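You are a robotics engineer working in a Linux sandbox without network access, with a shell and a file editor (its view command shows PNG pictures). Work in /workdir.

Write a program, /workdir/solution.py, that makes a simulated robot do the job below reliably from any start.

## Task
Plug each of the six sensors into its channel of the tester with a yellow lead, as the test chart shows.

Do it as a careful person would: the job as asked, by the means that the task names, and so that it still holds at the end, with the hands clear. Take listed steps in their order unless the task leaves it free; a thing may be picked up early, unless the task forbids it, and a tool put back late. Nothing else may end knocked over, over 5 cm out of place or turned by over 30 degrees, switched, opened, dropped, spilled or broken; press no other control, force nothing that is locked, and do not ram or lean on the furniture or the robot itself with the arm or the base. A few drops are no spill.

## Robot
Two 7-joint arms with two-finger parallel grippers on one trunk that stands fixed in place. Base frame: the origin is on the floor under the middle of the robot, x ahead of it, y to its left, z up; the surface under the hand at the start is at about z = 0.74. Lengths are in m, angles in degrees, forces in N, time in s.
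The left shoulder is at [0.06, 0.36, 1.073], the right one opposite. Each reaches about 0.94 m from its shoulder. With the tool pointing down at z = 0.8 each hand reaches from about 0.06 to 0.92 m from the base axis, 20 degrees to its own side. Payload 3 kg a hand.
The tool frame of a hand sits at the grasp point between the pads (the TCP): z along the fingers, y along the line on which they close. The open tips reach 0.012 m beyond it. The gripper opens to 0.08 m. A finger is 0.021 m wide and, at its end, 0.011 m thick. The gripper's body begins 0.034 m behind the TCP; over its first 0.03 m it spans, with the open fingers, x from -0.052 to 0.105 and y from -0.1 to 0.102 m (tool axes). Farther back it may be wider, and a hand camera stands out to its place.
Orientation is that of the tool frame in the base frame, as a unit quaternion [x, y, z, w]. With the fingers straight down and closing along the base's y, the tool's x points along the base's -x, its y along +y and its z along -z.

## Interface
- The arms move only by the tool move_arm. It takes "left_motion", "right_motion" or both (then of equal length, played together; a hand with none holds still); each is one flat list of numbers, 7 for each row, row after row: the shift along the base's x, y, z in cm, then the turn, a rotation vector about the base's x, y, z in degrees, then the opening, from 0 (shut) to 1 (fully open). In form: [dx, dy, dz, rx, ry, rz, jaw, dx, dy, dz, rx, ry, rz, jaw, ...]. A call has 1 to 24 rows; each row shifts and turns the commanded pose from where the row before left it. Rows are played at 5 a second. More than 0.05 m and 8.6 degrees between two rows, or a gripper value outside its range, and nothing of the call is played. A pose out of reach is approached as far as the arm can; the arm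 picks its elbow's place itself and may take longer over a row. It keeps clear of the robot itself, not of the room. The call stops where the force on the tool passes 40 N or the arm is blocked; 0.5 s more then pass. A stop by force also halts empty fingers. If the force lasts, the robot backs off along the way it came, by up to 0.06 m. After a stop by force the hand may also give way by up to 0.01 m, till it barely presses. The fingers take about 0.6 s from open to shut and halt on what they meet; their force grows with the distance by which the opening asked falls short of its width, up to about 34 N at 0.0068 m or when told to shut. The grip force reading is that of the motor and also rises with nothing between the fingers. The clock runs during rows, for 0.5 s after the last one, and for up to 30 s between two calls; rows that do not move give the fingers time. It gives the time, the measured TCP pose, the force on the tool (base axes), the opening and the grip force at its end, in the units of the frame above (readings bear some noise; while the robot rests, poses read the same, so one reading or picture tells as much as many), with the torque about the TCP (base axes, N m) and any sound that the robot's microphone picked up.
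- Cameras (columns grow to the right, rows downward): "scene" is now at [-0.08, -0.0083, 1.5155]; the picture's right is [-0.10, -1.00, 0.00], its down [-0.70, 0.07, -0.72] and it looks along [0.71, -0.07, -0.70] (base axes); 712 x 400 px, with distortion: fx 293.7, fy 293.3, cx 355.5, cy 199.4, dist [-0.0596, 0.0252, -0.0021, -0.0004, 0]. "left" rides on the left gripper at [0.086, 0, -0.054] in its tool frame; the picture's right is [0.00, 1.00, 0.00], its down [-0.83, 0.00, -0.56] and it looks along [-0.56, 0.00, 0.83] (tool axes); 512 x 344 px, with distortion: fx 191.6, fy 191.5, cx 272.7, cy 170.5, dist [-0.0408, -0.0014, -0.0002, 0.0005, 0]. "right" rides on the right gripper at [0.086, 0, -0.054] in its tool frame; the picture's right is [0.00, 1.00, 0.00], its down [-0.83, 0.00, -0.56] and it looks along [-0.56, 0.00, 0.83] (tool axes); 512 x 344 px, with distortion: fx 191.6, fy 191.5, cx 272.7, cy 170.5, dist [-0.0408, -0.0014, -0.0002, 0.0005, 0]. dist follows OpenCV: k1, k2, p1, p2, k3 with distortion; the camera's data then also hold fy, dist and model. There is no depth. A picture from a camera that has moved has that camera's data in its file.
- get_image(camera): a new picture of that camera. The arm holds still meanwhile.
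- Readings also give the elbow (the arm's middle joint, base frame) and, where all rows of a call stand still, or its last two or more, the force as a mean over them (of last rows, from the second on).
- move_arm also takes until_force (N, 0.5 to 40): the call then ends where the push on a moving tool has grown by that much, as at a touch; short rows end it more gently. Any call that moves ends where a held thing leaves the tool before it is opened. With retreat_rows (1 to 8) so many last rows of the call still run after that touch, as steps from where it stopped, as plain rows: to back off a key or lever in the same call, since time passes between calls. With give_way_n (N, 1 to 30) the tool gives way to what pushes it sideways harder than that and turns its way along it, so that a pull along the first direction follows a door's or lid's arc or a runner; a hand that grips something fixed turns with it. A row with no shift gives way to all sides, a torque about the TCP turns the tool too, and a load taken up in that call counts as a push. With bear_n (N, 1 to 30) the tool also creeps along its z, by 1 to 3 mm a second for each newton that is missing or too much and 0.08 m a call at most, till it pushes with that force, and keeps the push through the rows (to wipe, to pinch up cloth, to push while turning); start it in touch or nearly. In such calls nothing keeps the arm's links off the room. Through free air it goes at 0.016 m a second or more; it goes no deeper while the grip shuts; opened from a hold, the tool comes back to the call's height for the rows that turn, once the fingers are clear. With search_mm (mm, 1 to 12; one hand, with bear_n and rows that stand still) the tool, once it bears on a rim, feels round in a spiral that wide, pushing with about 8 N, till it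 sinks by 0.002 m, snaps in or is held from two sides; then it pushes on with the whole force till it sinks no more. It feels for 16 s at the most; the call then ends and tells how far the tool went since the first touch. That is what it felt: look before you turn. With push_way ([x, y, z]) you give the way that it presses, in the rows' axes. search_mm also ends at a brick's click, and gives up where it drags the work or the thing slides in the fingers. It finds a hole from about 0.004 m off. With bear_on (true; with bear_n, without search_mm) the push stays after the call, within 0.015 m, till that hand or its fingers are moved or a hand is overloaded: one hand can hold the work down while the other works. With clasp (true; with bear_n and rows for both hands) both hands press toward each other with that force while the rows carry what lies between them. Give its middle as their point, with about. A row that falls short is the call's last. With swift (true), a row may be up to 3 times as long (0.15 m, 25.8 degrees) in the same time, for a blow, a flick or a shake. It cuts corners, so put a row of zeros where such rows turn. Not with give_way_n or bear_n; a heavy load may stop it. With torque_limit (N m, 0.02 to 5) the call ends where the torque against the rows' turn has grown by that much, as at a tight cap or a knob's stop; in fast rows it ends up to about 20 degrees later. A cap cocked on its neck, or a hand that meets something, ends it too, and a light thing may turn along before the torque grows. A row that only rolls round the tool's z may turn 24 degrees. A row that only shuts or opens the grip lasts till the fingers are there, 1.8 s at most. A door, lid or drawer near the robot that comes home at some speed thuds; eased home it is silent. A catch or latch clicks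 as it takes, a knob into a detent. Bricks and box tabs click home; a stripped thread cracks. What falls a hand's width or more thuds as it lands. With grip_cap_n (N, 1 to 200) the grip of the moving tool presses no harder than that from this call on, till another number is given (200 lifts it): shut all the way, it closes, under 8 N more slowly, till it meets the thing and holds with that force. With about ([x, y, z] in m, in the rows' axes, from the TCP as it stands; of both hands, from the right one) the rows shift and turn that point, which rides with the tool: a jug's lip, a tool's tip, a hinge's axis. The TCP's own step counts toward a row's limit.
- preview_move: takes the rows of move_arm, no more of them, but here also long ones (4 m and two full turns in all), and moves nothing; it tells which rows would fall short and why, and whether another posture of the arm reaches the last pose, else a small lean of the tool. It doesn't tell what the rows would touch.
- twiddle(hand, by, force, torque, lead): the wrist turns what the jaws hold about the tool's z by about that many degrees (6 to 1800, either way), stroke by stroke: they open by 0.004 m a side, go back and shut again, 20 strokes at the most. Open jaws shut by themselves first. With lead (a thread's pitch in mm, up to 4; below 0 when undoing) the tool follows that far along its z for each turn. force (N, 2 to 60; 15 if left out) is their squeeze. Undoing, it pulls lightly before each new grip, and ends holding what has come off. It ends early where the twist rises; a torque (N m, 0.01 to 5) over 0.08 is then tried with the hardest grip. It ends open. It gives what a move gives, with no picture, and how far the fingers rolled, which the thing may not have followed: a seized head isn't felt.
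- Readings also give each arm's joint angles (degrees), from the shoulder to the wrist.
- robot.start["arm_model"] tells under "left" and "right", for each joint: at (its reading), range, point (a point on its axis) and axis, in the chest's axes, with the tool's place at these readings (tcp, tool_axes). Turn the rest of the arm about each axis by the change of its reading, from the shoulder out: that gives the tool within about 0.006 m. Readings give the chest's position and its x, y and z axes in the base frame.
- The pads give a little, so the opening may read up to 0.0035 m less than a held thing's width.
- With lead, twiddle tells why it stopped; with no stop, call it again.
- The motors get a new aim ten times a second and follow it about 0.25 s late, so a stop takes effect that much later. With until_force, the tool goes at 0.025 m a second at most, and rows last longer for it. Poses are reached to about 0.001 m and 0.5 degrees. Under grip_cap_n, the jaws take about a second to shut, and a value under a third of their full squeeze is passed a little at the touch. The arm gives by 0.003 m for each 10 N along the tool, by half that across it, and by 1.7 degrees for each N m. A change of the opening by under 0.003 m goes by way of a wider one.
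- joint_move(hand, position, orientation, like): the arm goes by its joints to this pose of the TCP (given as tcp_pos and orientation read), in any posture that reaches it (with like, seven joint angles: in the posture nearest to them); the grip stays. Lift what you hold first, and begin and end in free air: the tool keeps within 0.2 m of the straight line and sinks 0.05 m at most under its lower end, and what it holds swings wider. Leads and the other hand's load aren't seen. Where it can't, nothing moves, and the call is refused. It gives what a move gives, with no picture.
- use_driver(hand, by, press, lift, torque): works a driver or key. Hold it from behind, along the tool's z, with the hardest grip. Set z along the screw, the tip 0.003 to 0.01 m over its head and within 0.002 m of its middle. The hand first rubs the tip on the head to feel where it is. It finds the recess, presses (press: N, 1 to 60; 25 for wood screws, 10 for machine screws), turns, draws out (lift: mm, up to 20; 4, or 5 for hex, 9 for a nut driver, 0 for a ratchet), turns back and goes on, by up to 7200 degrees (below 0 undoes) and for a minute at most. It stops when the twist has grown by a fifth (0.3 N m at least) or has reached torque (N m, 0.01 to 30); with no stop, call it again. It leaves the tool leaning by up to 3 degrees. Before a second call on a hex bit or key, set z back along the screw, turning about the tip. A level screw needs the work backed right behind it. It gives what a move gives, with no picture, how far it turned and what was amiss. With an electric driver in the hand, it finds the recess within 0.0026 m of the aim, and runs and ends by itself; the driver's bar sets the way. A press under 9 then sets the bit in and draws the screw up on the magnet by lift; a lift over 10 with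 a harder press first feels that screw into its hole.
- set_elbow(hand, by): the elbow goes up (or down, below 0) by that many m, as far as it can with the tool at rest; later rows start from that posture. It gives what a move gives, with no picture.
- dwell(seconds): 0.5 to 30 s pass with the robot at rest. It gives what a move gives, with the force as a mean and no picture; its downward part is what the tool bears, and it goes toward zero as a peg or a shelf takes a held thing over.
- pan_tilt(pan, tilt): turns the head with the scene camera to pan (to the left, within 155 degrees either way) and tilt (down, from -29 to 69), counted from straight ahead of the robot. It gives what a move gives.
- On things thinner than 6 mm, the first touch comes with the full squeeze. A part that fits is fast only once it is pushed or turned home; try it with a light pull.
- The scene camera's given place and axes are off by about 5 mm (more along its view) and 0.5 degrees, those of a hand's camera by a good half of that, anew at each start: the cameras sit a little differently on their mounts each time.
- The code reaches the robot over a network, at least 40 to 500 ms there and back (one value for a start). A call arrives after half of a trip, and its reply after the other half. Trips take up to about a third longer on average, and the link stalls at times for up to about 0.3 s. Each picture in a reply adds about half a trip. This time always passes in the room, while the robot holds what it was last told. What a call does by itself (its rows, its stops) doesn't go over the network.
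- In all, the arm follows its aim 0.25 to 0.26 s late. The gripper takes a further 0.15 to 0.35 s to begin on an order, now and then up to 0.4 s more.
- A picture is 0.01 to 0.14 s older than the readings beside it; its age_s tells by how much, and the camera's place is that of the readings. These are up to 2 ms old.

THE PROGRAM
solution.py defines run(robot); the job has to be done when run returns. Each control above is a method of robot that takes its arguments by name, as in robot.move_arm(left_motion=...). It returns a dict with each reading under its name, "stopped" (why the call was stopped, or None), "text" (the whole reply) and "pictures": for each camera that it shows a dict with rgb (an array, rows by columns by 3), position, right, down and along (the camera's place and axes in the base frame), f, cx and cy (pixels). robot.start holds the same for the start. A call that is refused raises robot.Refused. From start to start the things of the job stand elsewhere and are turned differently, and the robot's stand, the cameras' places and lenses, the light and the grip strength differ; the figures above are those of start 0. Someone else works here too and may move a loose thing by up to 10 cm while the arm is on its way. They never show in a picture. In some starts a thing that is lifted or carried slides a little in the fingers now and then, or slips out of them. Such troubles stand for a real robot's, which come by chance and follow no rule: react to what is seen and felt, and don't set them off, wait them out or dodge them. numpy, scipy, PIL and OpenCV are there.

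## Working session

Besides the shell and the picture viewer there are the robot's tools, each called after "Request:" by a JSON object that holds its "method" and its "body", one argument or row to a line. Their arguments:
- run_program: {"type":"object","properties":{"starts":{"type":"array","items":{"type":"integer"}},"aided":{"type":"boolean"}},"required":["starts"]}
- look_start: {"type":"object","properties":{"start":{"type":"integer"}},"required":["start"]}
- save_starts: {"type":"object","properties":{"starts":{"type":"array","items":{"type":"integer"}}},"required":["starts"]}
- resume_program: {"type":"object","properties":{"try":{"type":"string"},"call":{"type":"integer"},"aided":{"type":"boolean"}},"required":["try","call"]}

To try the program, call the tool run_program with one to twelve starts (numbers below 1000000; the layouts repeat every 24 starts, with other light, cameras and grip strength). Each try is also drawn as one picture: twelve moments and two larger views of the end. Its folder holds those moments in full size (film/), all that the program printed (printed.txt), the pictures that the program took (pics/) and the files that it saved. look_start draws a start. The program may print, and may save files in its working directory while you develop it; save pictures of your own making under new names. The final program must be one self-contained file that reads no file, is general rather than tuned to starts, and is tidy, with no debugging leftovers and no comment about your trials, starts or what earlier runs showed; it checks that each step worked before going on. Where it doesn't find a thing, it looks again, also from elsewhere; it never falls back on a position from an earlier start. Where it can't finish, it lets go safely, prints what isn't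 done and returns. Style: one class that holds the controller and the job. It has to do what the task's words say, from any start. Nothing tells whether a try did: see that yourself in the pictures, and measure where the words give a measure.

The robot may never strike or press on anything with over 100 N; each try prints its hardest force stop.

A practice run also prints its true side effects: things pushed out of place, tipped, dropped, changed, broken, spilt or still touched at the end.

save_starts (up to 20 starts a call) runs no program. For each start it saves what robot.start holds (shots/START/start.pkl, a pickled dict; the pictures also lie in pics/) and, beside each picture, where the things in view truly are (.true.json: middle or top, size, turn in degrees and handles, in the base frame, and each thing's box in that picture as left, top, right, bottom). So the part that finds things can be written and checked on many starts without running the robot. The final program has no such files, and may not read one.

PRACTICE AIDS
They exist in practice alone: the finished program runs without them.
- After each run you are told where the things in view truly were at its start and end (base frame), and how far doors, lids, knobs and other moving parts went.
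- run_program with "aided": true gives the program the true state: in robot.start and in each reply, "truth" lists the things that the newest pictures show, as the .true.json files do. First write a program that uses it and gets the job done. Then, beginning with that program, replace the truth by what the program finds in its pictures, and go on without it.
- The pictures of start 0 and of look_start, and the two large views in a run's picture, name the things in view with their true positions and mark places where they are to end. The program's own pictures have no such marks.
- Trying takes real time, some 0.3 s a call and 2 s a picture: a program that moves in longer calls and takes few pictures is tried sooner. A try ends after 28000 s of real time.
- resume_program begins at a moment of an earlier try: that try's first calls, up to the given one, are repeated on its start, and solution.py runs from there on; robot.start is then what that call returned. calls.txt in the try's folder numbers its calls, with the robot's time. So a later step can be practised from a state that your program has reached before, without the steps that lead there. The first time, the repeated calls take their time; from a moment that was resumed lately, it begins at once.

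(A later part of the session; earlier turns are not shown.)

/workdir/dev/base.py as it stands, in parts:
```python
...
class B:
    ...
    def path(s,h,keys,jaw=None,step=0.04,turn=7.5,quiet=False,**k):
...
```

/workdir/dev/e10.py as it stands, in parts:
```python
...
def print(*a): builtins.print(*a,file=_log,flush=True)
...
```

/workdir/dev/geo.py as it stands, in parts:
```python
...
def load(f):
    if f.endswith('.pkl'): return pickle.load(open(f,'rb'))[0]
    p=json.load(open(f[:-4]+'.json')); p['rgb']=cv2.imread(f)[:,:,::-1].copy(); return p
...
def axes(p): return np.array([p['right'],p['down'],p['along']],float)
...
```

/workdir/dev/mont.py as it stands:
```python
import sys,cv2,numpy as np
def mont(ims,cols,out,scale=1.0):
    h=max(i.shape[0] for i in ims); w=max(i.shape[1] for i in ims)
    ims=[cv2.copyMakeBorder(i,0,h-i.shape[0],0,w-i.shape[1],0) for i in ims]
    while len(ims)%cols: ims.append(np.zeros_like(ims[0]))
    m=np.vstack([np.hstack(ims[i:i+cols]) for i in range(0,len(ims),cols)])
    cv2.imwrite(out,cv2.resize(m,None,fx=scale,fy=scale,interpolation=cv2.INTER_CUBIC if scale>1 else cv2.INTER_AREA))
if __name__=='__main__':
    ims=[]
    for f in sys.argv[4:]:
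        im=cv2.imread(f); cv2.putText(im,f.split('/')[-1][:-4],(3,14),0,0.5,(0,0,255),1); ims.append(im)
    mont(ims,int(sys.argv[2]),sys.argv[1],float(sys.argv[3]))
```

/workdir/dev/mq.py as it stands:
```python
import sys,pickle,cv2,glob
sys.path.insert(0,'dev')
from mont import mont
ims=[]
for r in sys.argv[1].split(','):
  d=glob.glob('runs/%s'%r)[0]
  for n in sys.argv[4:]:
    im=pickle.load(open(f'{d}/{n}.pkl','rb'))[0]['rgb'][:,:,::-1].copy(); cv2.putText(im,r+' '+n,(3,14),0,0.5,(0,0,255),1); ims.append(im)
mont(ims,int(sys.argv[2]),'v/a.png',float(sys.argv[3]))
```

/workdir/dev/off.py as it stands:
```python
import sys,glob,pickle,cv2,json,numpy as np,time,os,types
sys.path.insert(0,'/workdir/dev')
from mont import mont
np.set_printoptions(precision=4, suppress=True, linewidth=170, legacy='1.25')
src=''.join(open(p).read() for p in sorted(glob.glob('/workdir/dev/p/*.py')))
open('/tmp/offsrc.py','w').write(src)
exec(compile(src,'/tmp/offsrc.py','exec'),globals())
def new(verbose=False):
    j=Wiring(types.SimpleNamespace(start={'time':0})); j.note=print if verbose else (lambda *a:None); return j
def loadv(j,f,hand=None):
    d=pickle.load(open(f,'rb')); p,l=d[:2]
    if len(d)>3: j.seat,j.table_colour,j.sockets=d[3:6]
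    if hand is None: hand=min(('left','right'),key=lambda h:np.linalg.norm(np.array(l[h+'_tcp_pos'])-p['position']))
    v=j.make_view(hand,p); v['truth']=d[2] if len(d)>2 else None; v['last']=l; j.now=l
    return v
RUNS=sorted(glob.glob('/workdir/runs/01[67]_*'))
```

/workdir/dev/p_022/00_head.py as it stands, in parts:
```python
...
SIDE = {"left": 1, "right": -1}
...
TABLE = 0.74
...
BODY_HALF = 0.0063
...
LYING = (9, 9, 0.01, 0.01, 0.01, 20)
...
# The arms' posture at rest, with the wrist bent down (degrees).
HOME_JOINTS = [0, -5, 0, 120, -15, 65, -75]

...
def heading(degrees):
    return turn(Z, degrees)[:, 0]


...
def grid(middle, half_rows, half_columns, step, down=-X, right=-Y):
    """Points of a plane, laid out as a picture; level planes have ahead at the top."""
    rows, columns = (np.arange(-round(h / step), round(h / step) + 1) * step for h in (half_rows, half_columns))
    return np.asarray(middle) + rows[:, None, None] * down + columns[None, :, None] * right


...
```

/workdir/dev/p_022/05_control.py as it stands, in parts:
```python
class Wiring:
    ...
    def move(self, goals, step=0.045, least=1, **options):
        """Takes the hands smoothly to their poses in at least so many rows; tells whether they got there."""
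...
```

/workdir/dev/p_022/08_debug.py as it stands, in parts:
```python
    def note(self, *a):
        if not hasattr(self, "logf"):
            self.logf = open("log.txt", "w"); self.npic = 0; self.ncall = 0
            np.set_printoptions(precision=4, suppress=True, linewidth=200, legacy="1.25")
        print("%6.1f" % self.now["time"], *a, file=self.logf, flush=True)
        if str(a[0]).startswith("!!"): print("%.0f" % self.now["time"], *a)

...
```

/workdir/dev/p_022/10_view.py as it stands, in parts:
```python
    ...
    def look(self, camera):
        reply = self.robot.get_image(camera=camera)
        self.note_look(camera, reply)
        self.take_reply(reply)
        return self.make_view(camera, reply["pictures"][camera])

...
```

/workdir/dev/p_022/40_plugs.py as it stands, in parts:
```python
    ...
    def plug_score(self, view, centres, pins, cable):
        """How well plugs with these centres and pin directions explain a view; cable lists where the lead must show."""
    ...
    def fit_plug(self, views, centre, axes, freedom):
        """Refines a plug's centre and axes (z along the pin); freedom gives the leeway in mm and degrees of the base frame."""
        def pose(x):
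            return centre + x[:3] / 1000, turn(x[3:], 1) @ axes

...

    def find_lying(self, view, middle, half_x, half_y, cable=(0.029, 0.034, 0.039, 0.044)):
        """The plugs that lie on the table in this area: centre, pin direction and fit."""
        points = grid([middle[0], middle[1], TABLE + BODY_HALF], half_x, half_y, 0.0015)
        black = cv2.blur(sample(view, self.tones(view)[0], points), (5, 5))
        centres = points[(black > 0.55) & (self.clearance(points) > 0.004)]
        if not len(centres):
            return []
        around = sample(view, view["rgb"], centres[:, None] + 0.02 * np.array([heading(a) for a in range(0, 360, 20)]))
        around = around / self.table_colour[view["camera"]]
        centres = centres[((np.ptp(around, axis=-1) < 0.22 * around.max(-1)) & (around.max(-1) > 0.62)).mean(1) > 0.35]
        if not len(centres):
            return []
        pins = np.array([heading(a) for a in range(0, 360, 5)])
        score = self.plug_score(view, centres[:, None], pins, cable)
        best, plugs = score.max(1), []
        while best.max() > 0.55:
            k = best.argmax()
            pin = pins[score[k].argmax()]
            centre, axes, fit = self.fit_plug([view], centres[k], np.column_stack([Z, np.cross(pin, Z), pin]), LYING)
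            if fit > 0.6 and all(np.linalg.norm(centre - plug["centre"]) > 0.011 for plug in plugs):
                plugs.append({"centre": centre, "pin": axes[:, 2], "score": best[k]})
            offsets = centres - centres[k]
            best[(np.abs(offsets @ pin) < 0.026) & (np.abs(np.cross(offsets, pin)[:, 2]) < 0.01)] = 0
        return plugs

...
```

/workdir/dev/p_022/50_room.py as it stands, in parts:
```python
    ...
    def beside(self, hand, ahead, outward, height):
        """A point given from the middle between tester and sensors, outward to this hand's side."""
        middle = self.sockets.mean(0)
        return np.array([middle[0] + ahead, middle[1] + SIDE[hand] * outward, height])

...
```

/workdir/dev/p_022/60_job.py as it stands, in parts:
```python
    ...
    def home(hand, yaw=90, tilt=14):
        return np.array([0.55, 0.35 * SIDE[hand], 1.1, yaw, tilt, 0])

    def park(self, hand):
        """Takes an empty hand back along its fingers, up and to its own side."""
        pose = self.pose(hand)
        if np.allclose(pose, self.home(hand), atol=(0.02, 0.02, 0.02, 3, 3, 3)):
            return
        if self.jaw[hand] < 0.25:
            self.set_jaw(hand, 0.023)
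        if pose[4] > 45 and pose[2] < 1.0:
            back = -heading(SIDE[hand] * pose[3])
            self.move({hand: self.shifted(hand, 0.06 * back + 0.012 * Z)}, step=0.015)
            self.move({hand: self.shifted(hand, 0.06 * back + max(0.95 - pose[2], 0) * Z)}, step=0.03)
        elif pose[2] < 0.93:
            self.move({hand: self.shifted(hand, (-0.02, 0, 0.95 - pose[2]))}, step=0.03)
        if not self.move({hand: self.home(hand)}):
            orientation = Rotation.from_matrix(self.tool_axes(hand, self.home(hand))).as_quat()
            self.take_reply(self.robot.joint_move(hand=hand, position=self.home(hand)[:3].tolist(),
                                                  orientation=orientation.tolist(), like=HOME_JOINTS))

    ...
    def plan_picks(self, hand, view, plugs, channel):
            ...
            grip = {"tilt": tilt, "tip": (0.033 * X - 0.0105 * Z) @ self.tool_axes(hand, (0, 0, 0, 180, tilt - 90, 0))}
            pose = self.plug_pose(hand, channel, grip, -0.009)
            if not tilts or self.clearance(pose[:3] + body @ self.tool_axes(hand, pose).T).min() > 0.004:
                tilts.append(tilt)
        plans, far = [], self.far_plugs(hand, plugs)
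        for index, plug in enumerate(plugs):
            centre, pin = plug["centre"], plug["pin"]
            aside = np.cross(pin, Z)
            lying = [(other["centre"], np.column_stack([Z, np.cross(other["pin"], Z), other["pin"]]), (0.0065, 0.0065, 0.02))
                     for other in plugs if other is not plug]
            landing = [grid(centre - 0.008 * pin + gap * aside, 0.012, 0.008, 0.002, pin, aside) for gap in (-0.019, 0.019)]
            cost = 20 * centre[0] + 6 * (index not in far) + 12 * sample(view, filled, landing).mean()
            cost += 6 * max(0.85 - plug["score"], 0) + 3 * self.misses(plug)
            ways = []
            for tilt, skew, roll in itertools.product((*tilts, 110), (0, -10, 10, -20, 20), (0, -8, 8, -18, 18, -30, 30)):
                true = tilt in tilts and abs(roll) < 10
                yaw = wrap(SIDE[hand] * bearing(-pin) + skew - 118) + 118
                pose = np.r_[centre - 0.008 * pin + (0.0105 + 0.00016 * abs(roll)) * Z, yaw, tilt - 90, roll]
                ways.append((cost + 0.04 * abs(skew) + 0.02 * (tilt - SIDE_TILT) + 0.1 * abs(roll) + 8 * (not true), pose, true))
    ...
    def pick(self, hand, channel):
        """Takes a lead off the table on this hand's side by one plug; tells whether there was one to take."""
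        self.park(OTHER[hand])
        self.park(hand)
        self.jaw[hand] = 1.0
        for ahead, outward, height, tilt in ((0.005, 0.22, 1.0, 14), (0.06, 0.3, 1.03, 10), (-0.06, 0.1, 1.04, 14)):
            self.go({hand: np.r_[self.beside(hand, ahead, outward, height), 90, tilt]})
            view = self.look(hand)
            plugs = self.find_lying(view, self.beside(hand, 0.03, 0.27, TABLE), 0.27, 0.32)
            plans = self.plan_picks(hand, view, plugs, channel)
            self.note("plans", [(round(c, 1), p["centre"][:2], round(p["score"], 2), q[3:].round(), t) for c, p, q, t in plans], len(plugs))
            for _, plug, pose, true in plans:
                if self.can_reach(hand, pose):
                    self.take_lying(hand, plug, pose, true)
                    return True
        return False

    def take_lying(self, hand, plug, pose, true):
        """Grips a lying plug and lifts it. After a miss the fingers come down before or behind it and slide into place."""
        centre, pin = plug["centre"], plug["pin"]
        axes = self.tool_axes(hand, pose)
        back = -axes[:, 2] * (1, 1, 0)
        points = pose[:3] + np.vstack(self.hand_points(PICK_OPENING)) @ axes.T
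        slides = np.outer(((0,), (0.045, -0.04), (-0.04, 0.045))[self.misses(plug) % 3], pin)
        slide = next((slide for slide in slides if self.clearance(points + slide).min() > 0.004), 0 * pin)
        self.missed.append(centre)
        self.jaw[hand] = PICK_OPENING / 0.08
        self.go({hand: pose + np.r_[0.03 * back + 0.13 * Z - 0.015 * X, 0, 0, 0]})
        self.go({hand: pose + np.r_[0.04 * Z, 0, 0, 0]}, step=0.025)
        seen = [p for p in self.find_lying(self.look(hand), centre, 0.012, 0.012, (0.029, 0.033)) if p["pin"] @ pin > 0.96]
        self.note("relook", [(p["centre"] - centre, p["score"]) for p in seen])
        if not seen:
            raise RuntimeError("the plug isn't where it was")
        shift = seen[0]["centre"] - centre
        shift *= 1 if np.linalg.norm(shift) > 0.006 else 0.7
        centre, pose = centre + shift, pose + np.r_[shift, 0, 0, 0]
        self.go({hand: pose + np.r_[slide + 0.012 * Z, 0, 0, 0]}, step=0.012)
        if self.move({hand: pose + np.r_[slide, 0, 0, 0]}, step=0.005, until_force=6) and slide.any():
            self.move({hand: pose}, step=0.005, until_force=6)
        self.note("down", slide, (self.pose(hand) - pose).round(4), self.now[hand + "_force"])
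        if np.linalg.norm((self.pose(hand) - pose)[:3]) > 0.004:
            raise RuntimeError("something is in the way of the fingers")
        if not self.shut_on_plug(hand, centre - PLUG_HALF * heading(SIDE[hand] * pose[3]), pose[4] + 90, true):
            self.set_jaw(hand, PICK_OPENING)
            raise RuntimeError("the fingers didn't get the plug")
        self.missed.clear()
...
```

```bash
cd /workdir/runs; python3 - <<'E'
import pickle,glob
for f in sorted(glob.glob('022_start2036/p*.pkl'))[56:]:
    p=pickle.load(open(f,'rb')); print(f[-8:],[(t['centre'],t['tilt'],t['yaw']) for t in p[2] if t['name']=='test plug' and t['centre'][1]<-0.12 and t['centre'][0]>0.7],len(p[2]))
E
awk '$1>470 && $1<550' 022_start2036/log.txt | grep -v "spot\|pic" | cut -c1-260; cd ..; python3 dev/mq.py 022_start2036 3 1.0 p050 p051 p058 p059 p070 p071
```

```text
p056.pkl [] 16
p057.pkl [] 16
p058.pkl [] 16
p059.pkl [] 16
p060.pkl [] 16
p061.pkl [] 16
p062.pkl [] 16
p063.pkl [] 16
p064.pkl [] 16
p065.pkl [] 16
p066.pkl [] 16
p067.pkl [] 16
p068.pkl [] 16
p069.pkl [] 16
p070.pkl [] 16
p071.pkl [] 16
 470.1    moved {'r': [0.629, -0.053, 0.837, 0.13, 65.918, 0.221]} [[-0.0, 1.0, 1.0]] [[35, 33, -1, 119, -133, 44, -22]]
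 472.3    moved {'r': [0.66, -0.054, 0.836, -0.221, 66.427, 0.129]} [[1.0, -0.0, -1.0]] [[33, 36, -2, 113, -135, 41, -22]]
 473.7    moved {'r': [0.646, -0.053, 0.837, 0.187, 65.918, -0.288]} [[-1.0, 0.0, 1.0]] [[34, 34, -2, 116, -133, 42, -23]]
 474.8    moved {'r': [0.648, -0.054, 0.835, -0.124, 65.76, 0.192]} [[1.0, -0.0, -1.0]] [[34, 35, -2, 115, -134, 42, -22]]
 478.0   >> the right tool went since the first touch: [-0.0004, -0.0001, -0.0067] | heard: snap | stopped in row 3 (right hand): it sank and bears again, or is held from two sides; the commanded pose is now the measured one
 478.0 insert right 9 0 1 [ 0.2 -0.5 -8.5]
 481.4    moved {'r': [0.588, -0.054, 0.836, -0.188, 66.428, 0.287]} [[1.0, 0.0, 0.0]] [[36, 29, 0, 126, -133, 48, -19]]
 483.6    moved {'r': [0.527, -0.054, 0.961, -0.347, 66.428, 0.321]} [[-1.0, 1.0, -1.0]] [[38, 6, 2, 139, -121, 43, -32]]
 488.5    moved {'r': [0.55, -0.35, 1.101, 90.0, 13.808, 0.0]} [[0.0, -0.0, 1.0]] [[24, -11, -17, 126, -18, 67, -75]]
 488.5 == advance 5 10 [] [] left {'left': None, 'right': None}
 490.7    moved {'r': [0.722, -0.25, 1.0, 90.0, 13.647, 0.0]} [[2.0, -1.0, 0.0]] [[26, 28, -16, 92, -7, 65, -75]]
 490.7 plans [(17.4, array([ 0.8588, -0.2469]), 1.0, array([ 97., -31.,   0.]), True), (22.3, array([ 0.8109, -0.2426]), 0.98, array([ 95., -31.,   0.]), True)] 3
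 490.7 preview every row is in reach
 495.1    moved {'r': [0.841, -0.27, 0.886, 96.885, -30.395, -0.022]} [[-0.0, 0.0, -1.0]] [[-1, 56, 4, 64, 32, 61, -98]]
 496.9    moved {'r': [0.857, -0.256, 0.797, 96.886, -30.906, -0.052]} [[-1.0, -1.0, -0.0]] [[-1, 70, 5, 50, 31, 59, -98]]
 496.9 relook [(array([-0.0013, -0.0081, -0.    ]), 0.7497743)]
 499.2    moved {'r': [0.856, -0.261, 0.769, 96.961, -31.394, -0.104]} [[-0.0, 2.0, 0.0]] [[-1, 75, 5, 46, 31, 59, -99]]
 500.7    moved {'r': [0.856, -0.264, 0.757, 96.96, -30.883, -0.072]} [[-0.0, -1.0, 0.0]] [[-1, 77, 5, 44, 30, 59, -99]]
 500.7 down [ 0.  0. -0.] [-0.0001 -0.0006  0.0003 -0.0257  0.1169 -0.0725] [0.3, 0.2, 1.0]
 502.8 shut right 0.0123 43.7
 504.4    moved {'r': [0.857, -0.264, 0.788, 97.159, -30.89, 0.04]} [[1.0, -1.0, 0.0]] [[-1, 72, 5, 49, 30, 59, -98]]
 507.2    moved {'r': [0.78, -0.312, 0.957, 96.971, -0.02, 0.323]} [[-0.0, 1.0, 0.0]] [[14, 38, -14, 82, 9, 61, -84]]
 507.2 == advance 5 10 ['right'] [] left {'left': None, 'right': {'tip': array([-0.0233,  0.    ,  0.0265]), 'tilt': 59.0, 'true': True}}
 512.1    moved {'r': [0.66, -0.29, 1.309, 89.838, -0.0, -0.324], 'l': [0.529, 0.12, 1.02, 0.068, 65.759, -0.317]} [[0.0, 0.0, -1.0], [-1.0, -1.0, 0.0]] [[16, 14, -11, 64, 3, 102, -85], [26, -7, 5, 145, -123, 34, -38]]
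 516.4    moved {'r': [0.659, -0.181, 1.31, 90.0, -0.0, 0.162], 'l': [0.529, -0.199, 0.98, 0.218, 66.428, 0.542]} [[-1.0, -1.0, 0.0], [-1.0, 1.0, -0.0]] [[25, 20, -12, 56, 4, 104, -76], [43, 32, 18, 101, -98, 58, -56]]
 521.7    moved {'l': [0.579, -0.152, 0.945, -0.062, 65.918, -0.096]} [[0.0, -1.0, 0.0]] [[39, 33, 15, 103, -104, 52, -51]]
 521.7 hanging [ 0.6513 -0.2403  0.9404] -16.688090306673057 0.9432177512397534 [-0.0086  0.0008 -1.    ]
 525.5    moved {'l': [0.598, -0.226, 0.945, -16.518, 65.605, -0.161]} [[-0.0, -2.0, 1.0]] [[38, 41, 15, 90, -114, 38, -56]]
 525.5 hanging [ 0.6516 -0.2407  0.94  ] -16.280849439942912 0.956587429287235 [-0.0119  0.0029 -0.9999]
 529.9    moved {'l': [0.648, -0.239, 0.943, -16.938, 66.329, -0.06]} [[1.0, 1.0, 0.0]] [[37, 49, 14, 78, -112, 34, -62]]
 532.4 shut left 0.0123 44.5
 532.4 HELD left true-mine [  -1.8   89.8 -123. ] tilt 0 yaw 90.0
 532.4 == advance 5 10 ['left', 'right'] [] right {'left': {'tip': array([-0.0241,  0.    ,  0.0148]), 'tilt': 66.70097692786612, 'true': True}, 'right': {'tip': array([-0.0233,  0.    ,  0.0265]), 'tilt': 59.0, 'true': True}}
 540.1    moved {'r': [0.659, -0.259, 1.27, 234.925, -0.053, 0.102], 'l': [0.599, -0.219, 0.958, 0.158, 66.014, 0.034]} [[-1.0, 1.0, -0.0], [-1.0, 1.0, -1.0]] [[31, 12, -25, 74, 5, 94, 61], [42, 42, 16, 87, -99, 54, -60]]
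 543.6    moved {'r': [0.66, -0.29, 1.25, 270.432, 58.967, 0.058], 'l': [0.6, -0.221, 0.96, 0.158, 66.014, 0.034]} [[0.0, -0.0, 0.0], [1.0, -1.0, 0.0]] [[13, 10, -26, 92, 61, 95, 74], [42, 43, 16, 86, -98, 54, -60]]
 545.0    moved {'r': [0.739, -0.271, 1.22, 269.779, 58.927, 0.061], 'l': [0.601, -0.218, 1.022, -0.158, 66.014, -0.034]} [[-1.0, -1.0, -0.0], [1.0, 2.0, 2.0]] [[12, 27, -28, 74, 69, 98, 75], [41, 37, 17, 88, -95, 54, -66]]
 547.1    moved {'r': [0.773, -0.19, 1.071, 269.779, 58.927, 0.061], 'l': [0.609, -0.112, 1.003, -0.254, 66.014, 0.029]} [[2.0, 1.0, 0.0], [-1.0, -2.0, 0.0]] [[16, 36, -22, 79, 72, 84, 67], [35, 26, 13, 106, -103, 46, -55]]
 549.5    moved {'r': [0.781, -0.161, 0.878, 270.291, 59.329, -0.021], 'l': [0.62, -0.109, 0.912, 0.192, 66.014, -0.125]} [[-0.0, 0.0, 2.0], [-0.0, 1.0, -1.0]] [[17, 54, -19, 77, 81, 76, 54], [36, 36, 11, 103, -110, 48, -46]]
 549.5 HELD right true-mine [ -0.9  47.8 -52.2] tilt 0 yaw 92.0
```

View /workdir/v/a.png

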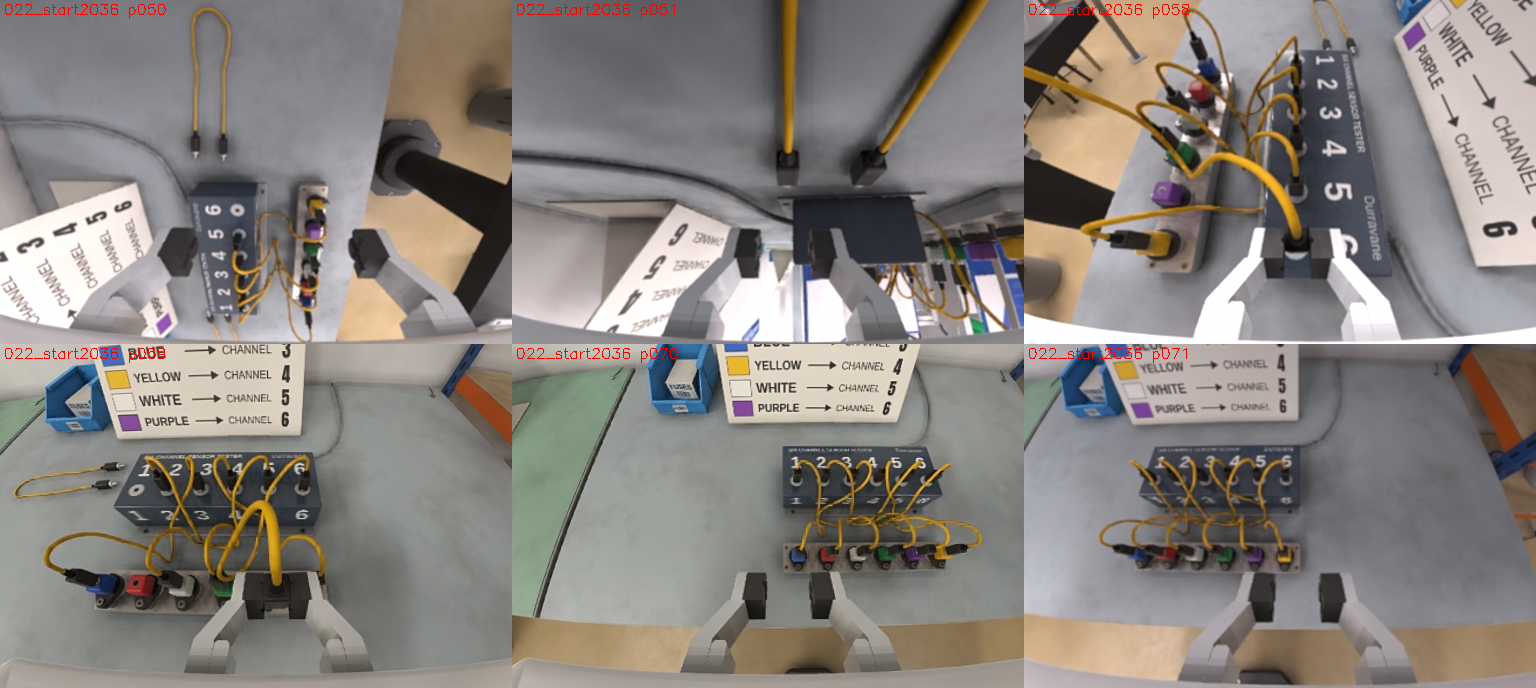

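```bash
cd /workdir/dev; cat > t20.py <<'E'
from off import *
import re
L0=pickle.load(open('/tmp/lay.pkl','rb')); board=list(L0.values())[0][0]
E=[]
for d in sorted(glob.glob('/workdir/runs/'+sys.argv[1])):
    pics=[]
    for l in open(d+'/log.txt'):
        m=re.search(r'pic (\d+) (\w+)',l)
        if m: pics.append((int(m[1]),m[2]))
        if ' relook ' not in l or pics[-1][1]!=pics[-2][1]: continue
        j=new(); j.board=board; V=[loadv(j,f'{d}/p{n:03d}.pkl',h) for n,h in pics[-2:]]; h=pics[-1][1]
        tcp=np.array(V[1]['last'][h+'_tcp_pos']); 
        P=j.find_lying(V[0],tcp-0.008*heading(SIDE[h]*j.pose(h)[3]),0.02,0.02)
        if not P: continue
        p=min(P,key=lambda p:np.linalg.norm((p['centre']-tcp+0.008*heading(SIDE[h]*j.pose(h)[3]))[:2])); c,pin=p['centre'],p['pin']
        T=[t for t in V[1]['truth']+V[0]['truth'] if t['name']=='test plug' and np.linalg.norm(t['centre']-c)<0.015]
        if not T: continue
        t=np.array(T[0]['centre']); B=np.column_stack([pin,np.cross(Z,pin)])
        seen=[q for q in j.find_lying(V[1],c,0.012,0.012,(0.029,0.033)) if q['pin']@pin>0.96]
        ax=np.column_stack([Z,np.cross(pin,Z),pin])
        c2,a2,f2=j.fit_plug(V,c,ax,LYING)
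        c3,a3,f3=j.fit_plug(V,c,ax,(9,9,2,15,15,20))
        r=np.r_[(c-t)@B*1000,(seen[0]['centre']-t)@B*1000 if seen else [np.nan]*2,(c2-t)@B*1000,f2,(c3-t)@B*1000,f3,T[0]['tilt']]
        E.append(r)
        if not seen or np.abs(r[[0,1,4,5]]).max()>3.5 or f2<0.75: print(d[-4:],pics[-1],r.round(2),flush=True)
E=np.array(E); print(len(E)); print(np.nanmean(E,0).round(2)); print(np.nanstd(E,0).round(2)); print(np.nanmax(np.abs(E),0).round(1), E[:,6].min())
E
(timeout 570 python3 t20.py '021_*' > /tmp/a.txt 2>&1 &) ; timeout 570 python3 t20.py '022_*'; sleep 5; cat /tmp/a.txt
```

```text
2026 (11, 'right') [-2.47 -3.89 -2.41 -0.32 -3.15 -1.09  0.75 -2.57 -1.16  0.8  90.  ]
2028 (11, 'right') [-3.28 -0.56 -7.26  0.07 -4.01  0.02  0.74 -3.97  0.08  0.81 90.  ]
2028 (21, 'left') [-2.54  3.8   0.21  0.53 -2.18  0.87  0.89 -5.22  1.32  0.87 90.  ]
2030 (11, 'right') [-2.48 -2.52 -6.83  0.14 -2.12 -0.12  0.72 -1.61 -0.64  0.81 90.  ]
2036 (11, 'right') [-2.26 -4.36 -0.45 -1.63 -2.09 -2.05  0.84 -3.22 -2.69  0.85 90.  ]
2036 (31, 'right') [-2.65 -2.78 -3.61 -1.17 -3.54 -1.3   0.76 -5.29 -1.41  0.83 90.  ]
2037 (11, 'right') [-3.76 -1.02  0.54  2.43 -2.73  2.1   0.75 -2.71  1.75  0.77 90.  ]
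2037 (31, 'right') [-2.79  0.43 -3.02  1.4  -3.23  1.31  0.75 -5.19  1.13  0.84 90.  ]
2038 (11, 'right') [-1.29 -3.69 -0.58 -0.96 -1.9  -1.46  0.83 -2.09 -2.02  0.84 90.  ]
2047 (61, 'left') [ 0.55  1.07   nan   nan  0.15 -0.31  0.9  -0.98 -0.27  0.88 90.  ]
2047 (65, 'left') [-0.47  0.13   nan   nan -0.93 -0.9   0.89 -2.63 -0.73  0.87 90.  ]
64
[-1.54 -0.15 -0.41  0.13 -1.34  0.07  0.86 -3.18 -0.    0.87 90.09]
[1.12 2.04 1.97 1.06 1.3  1.11 0.05 1.36 1.17 0.03 0.74]
[ 3.8  4.4  7.3  2.4  4.   2.2  0.9  6.1  2.7  0.9 96. ] 0.7151629741280903
2026 (11, 'right') [-2.69 -3.58 -1.36 -0.19 -3.1  -0.9   0.75 -2.73 -1.05  0.8  90.  ]
2028 (11, 'right') [-2.78 -0.58 -2.59  0.35 -3.45  0.21  0.74 -3.53  0.26  0.82 90.  ]
2028 (21, 'left') [-2.05  3.51  0.51  0.69 -1.7   1.03  0.89 -5.4   1.39  0.87 90.  ]
2029 (43, 'right') [-1.77 -2.6  -1.47 -1.33 -3.1  -1.46  0.73 -3.7  -1.84  0.81 90.  ]
2030 (11, 'right') [-2.65 -2.26 -1.94  0.51 -2.52  0.11  0.72 -2.09 -0.49  0.81 90.  ]
2031 (11, 'right') [-3.43 -2.25 -3.5  -0.85 -3.84 -1.01  0.76 -4.31 -1.25  0.78 90.  ]
2031 (31, 'right') [-2.9  -2.11 -3.8  -0.31 -4.07 -0.49  0.76 -5.42 -0.66  0.82 90.  ]
2033 (11, 'right') [-3.09 -2.06 -2.88 -0.   -3.8  -0.3   0.8  -3.9  -0.85  0.83 90.  ]
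2033 (31, 'right') [-3.61 -1.72 -3.23 -0.07 -4.7  -0.24  0.74 -5.85 -0.41  0.82 89.  ]
2044 (11, 'right') [-2.02 -1.07 -4.91  1.33 -3.1   1.11  0.75 -2.56  0.49  0.81 90.  ]
2044 (31, 'right') [-1.53  0.19 -0.45  0.56 -1.95  0.5   0.73 -3.08  0.32  0.81 90.  ]
2047 (65, 'left') [-0.93  4.27  0.01 -0.58 -1.31 -0.42  0.9  -2.04 -0.19  0.89 94.  ]
2047 (69, 'left') [-0.27  4.5   0.6  -0.26 -0.61 -0.15  0.88 -0.6   0.25  0.88 95.  ]
2047 (73, 'left') [-1.55  6.06  0.1  -0.82 -2.04 -0.36  0.83 -1.54  0.09  0.83 94.  ]
2047 (77, 'left') [-0.61  4.84  0.28 -0.56 -1.08 -0.35  0.88 -1.68  0.08  0.87 93.  ]
```

```bash
cd /workdir/runs; python3 - <<'E'
import glob,re,ast
for d in sorted(glob.glob('022_*')):
    out={'l':[],'r':[]}; ext={'l':[],'r':[]}
    for l in open(d+'/log.txt'):
        m=re.search(r"moved (\{.*\}) (\[\[.*\]\]) (\[\[.*\]\])",l)
        if not m: continue
        P=ast.literal_eval(m[1]); J=ast.literal_eval(m[3])
        for (h,p),q in zip(P.items(),J):
            ext[h].append(q)
            if abs(p[0]-0.55)<0.01 and abs(p[2]-1.1)<0.01 and abs(p[3]-90)<2: out[h].append(q[2])
    print(d[-4:],out['l'],out['r'])
E
python3 - <<'E'
import pickle
s=pickle.load(open('/workdir/shots/0/start.pkl','rb')) if __import__('os').path.exists('/workdir/shots/0/start.pkl') else None
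print(s['arm_model']['left']['range'])
E
```

```text
2019 [0, 4, 0, 7, 5, 7, -4, -1, -5, -4] [-8, -3, -8, -24, -14, -26, -19, -33, -27, -26]
2025 [-4, 1, -3, 1, 2, 2, -3, 0, -3, -2] [-5, -1, -6, -12, -6, -14, -10, -29, -20, -23]
2026 [1, 6, 0, 8, -2, -1, -12, -8, -18, -16] [-1, 2, -2, -15, -8, -20, -16, -35, -28, -28]
2027 [-1, 4, 0, 4, -8, -6, -16, -10, -21, -17] [-1, 2, -2, -16, -9, -18, -14, -31, -21, -23]
2028 [-2, 3, -1, 6, 4, 5, -4, 0, -10, -8] [-1, 2, -2, -8, -4, -19, -15, -24, -17, -19]
2030 [2, 6, 1, 8, -2, -5, -12, -8, -21, -18] [-1, 2, -2, -11, -6, -18, -14, -27, -20, -22]
2034 [-3, 3, -2, 3, -7, -5, -16, -10, -19, -16] [2, 5, 0, -7, -3, -15, -11, -23, -16, -18]
2035 [-2, 3, -1, 5, 3, 4, 2, 5, 3, 3] [-6, -2, -7, -21, -13, -32, -27, -43, -36, -34]
2036 [-8, -2, -7, -3, -9, -6, -13, -8, -17, -14] [-4, 0, -4, -20, -12, -23, -17, -22, -15, -17]
2037 [-1, 5, 0, 7, 5, 6, 5, 9, 5, 5] [1, 4, 0, -22, -14, -23, -17, -34, -29, -28]
2038 [-7, 0, -6, 0, -18, -14, -32, -27, -44, -42] [-2, 2, -2, -17, -9, -19, -14, -49, -40, -41]
2047 [0, 4, 0, 7, -2, -1, -7, -3, 18, 42, 121, 70, 70] [-5, -1, -6, -17, -9, -19, -15, 1, 1]
[[-164.0, 164.0], [-99.0, 99.0], [-164.0, 164.0], [6.0, 174.0], [-164.0, 164.0], [-33.0, 179.0], [-209.0, 119.0]]
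```

```bash
cd /workdir/dev; python3 - <<'E'
def sub(f,a,b):
    s=open(f).read(); assert s.count(a)==1,(f,a,s.count(a)); open(f,'w').write(s.replace(a,b))
f='p/60_job.py'
sub(f,'''        seen = [p for p in self.find_lying(self.look(hand), centre, 0.012, 0.012, (0.029, 0.033)) if p["pin"] @ pin > 0.96]
        self.note("relook", [(p["centre"] - centre, p["score"]) for p in seen])
        if not seen:
            raise RuntimeError("the plug isn't where it was")
        shift = seen[0]["centre"] - centre
        shift *= 1 if np.linalg.norm(shift) > 0.006 else 0.7
        centre, pose = centre + shift, pose + np.r_[shift, 0, 0, 0]
''','''        seen, _, fit = self.fit_plug([view, self.look(hand)], centre, plug["axes"], LYING)
        self.note("relook", seen - centre, fit)
        if fit < 0.6:
            raise RuntimeError("the plug isn't where it was")
        centre, pose = seen, pose + np.r_[seen - centre, 0, 0, 0]
''')
sub(f,'def take_lying(self, hand, plug, pose, true):','def take_lying(self, hand, view, plug, pose, true):')
sub(f,'self.take_lying(hand, plug, pose, true)','self.take_lying(hand, view, plug, pose, true)')
sub(f,'''0, 0, 0]}, step=0.005, until_force=6) and slide.any():''','''0, 0, 0]}, step=0.0025, until_force=6) and slide.any():''')
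sub(f,'''            lying = [(other["centre"], np.column_stack([Z, np.cross(other["pin"], Z), other["pin"]]), (0.0065, 0.0065, 0.02))
                     for other in plugs if other is not plug]
''','''            lying = [(other["centre"], other["axes"], (0.0065, 0.0065, 0.02)) for other in plugs if other is not plug]
''')
sub('p/40_plugs.py','{"centre": centre, "pin": axes[:, 2], "score": best[k]}','{"centre": centre, "axes": axes, "pin": axes[:, 2], "score": best[k]}')
sub('p/40_plugs.py','''    def find_lying(self, view, middle, half_x, half_y, cable=(0.029, 0.034, 0.039, 0.044)):
        """The plugs that lie on the table in this area: centre, pin direction and fit."""
        points = grid([middle[0], middle[1], TABLE + BODY_HALF], half_x, half_y, 0.0015)
''','''    def find_lying(self, view):
        """The plugs that lie on the table on the side of this view's hand."""
        points = grid(self.beside(view["camera"], 0.03, 0.27, TABLE + BODY_HALF), 0.27, 0.32, 0.0015)
''')
sub('p/40_plugs.py','self.plug_score(view, centres[:, None], pins, cable)','self.plug_score(view, centres[:, None], pins, (0.029, 0.034, 0.039, 0.044))')
sub(f,'self.find_lying(view, self.beside(hand, 0.03, 0.27, TABLE), 0.27, 0.32)','self.find_lying(view)')
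sub(f,'''        if not self.move({hand: self.home(hand)}):
''','''        if not self.move({hand: self.home(hand)}) or np.abs(np.subtract(self.now[hand + "_joint angles"], HOME_JOINTS)).max() > 15:
''')
sub(f,'"""Takes an empty hand back along its fingers, up and to its own side."""','"""Takes an empty hand back along its fingers, up and to its own side, and brings a strayed elbow back."""')
sub('p/00_head.py','HOME_JOINTS = [0, -5, 0, 120, -15, 65, -75]','HOME_JOINTS = [6, -10, 0, 126, -15, 66, -77]')
E
python3 build.py
```

```text
1082 lines
```

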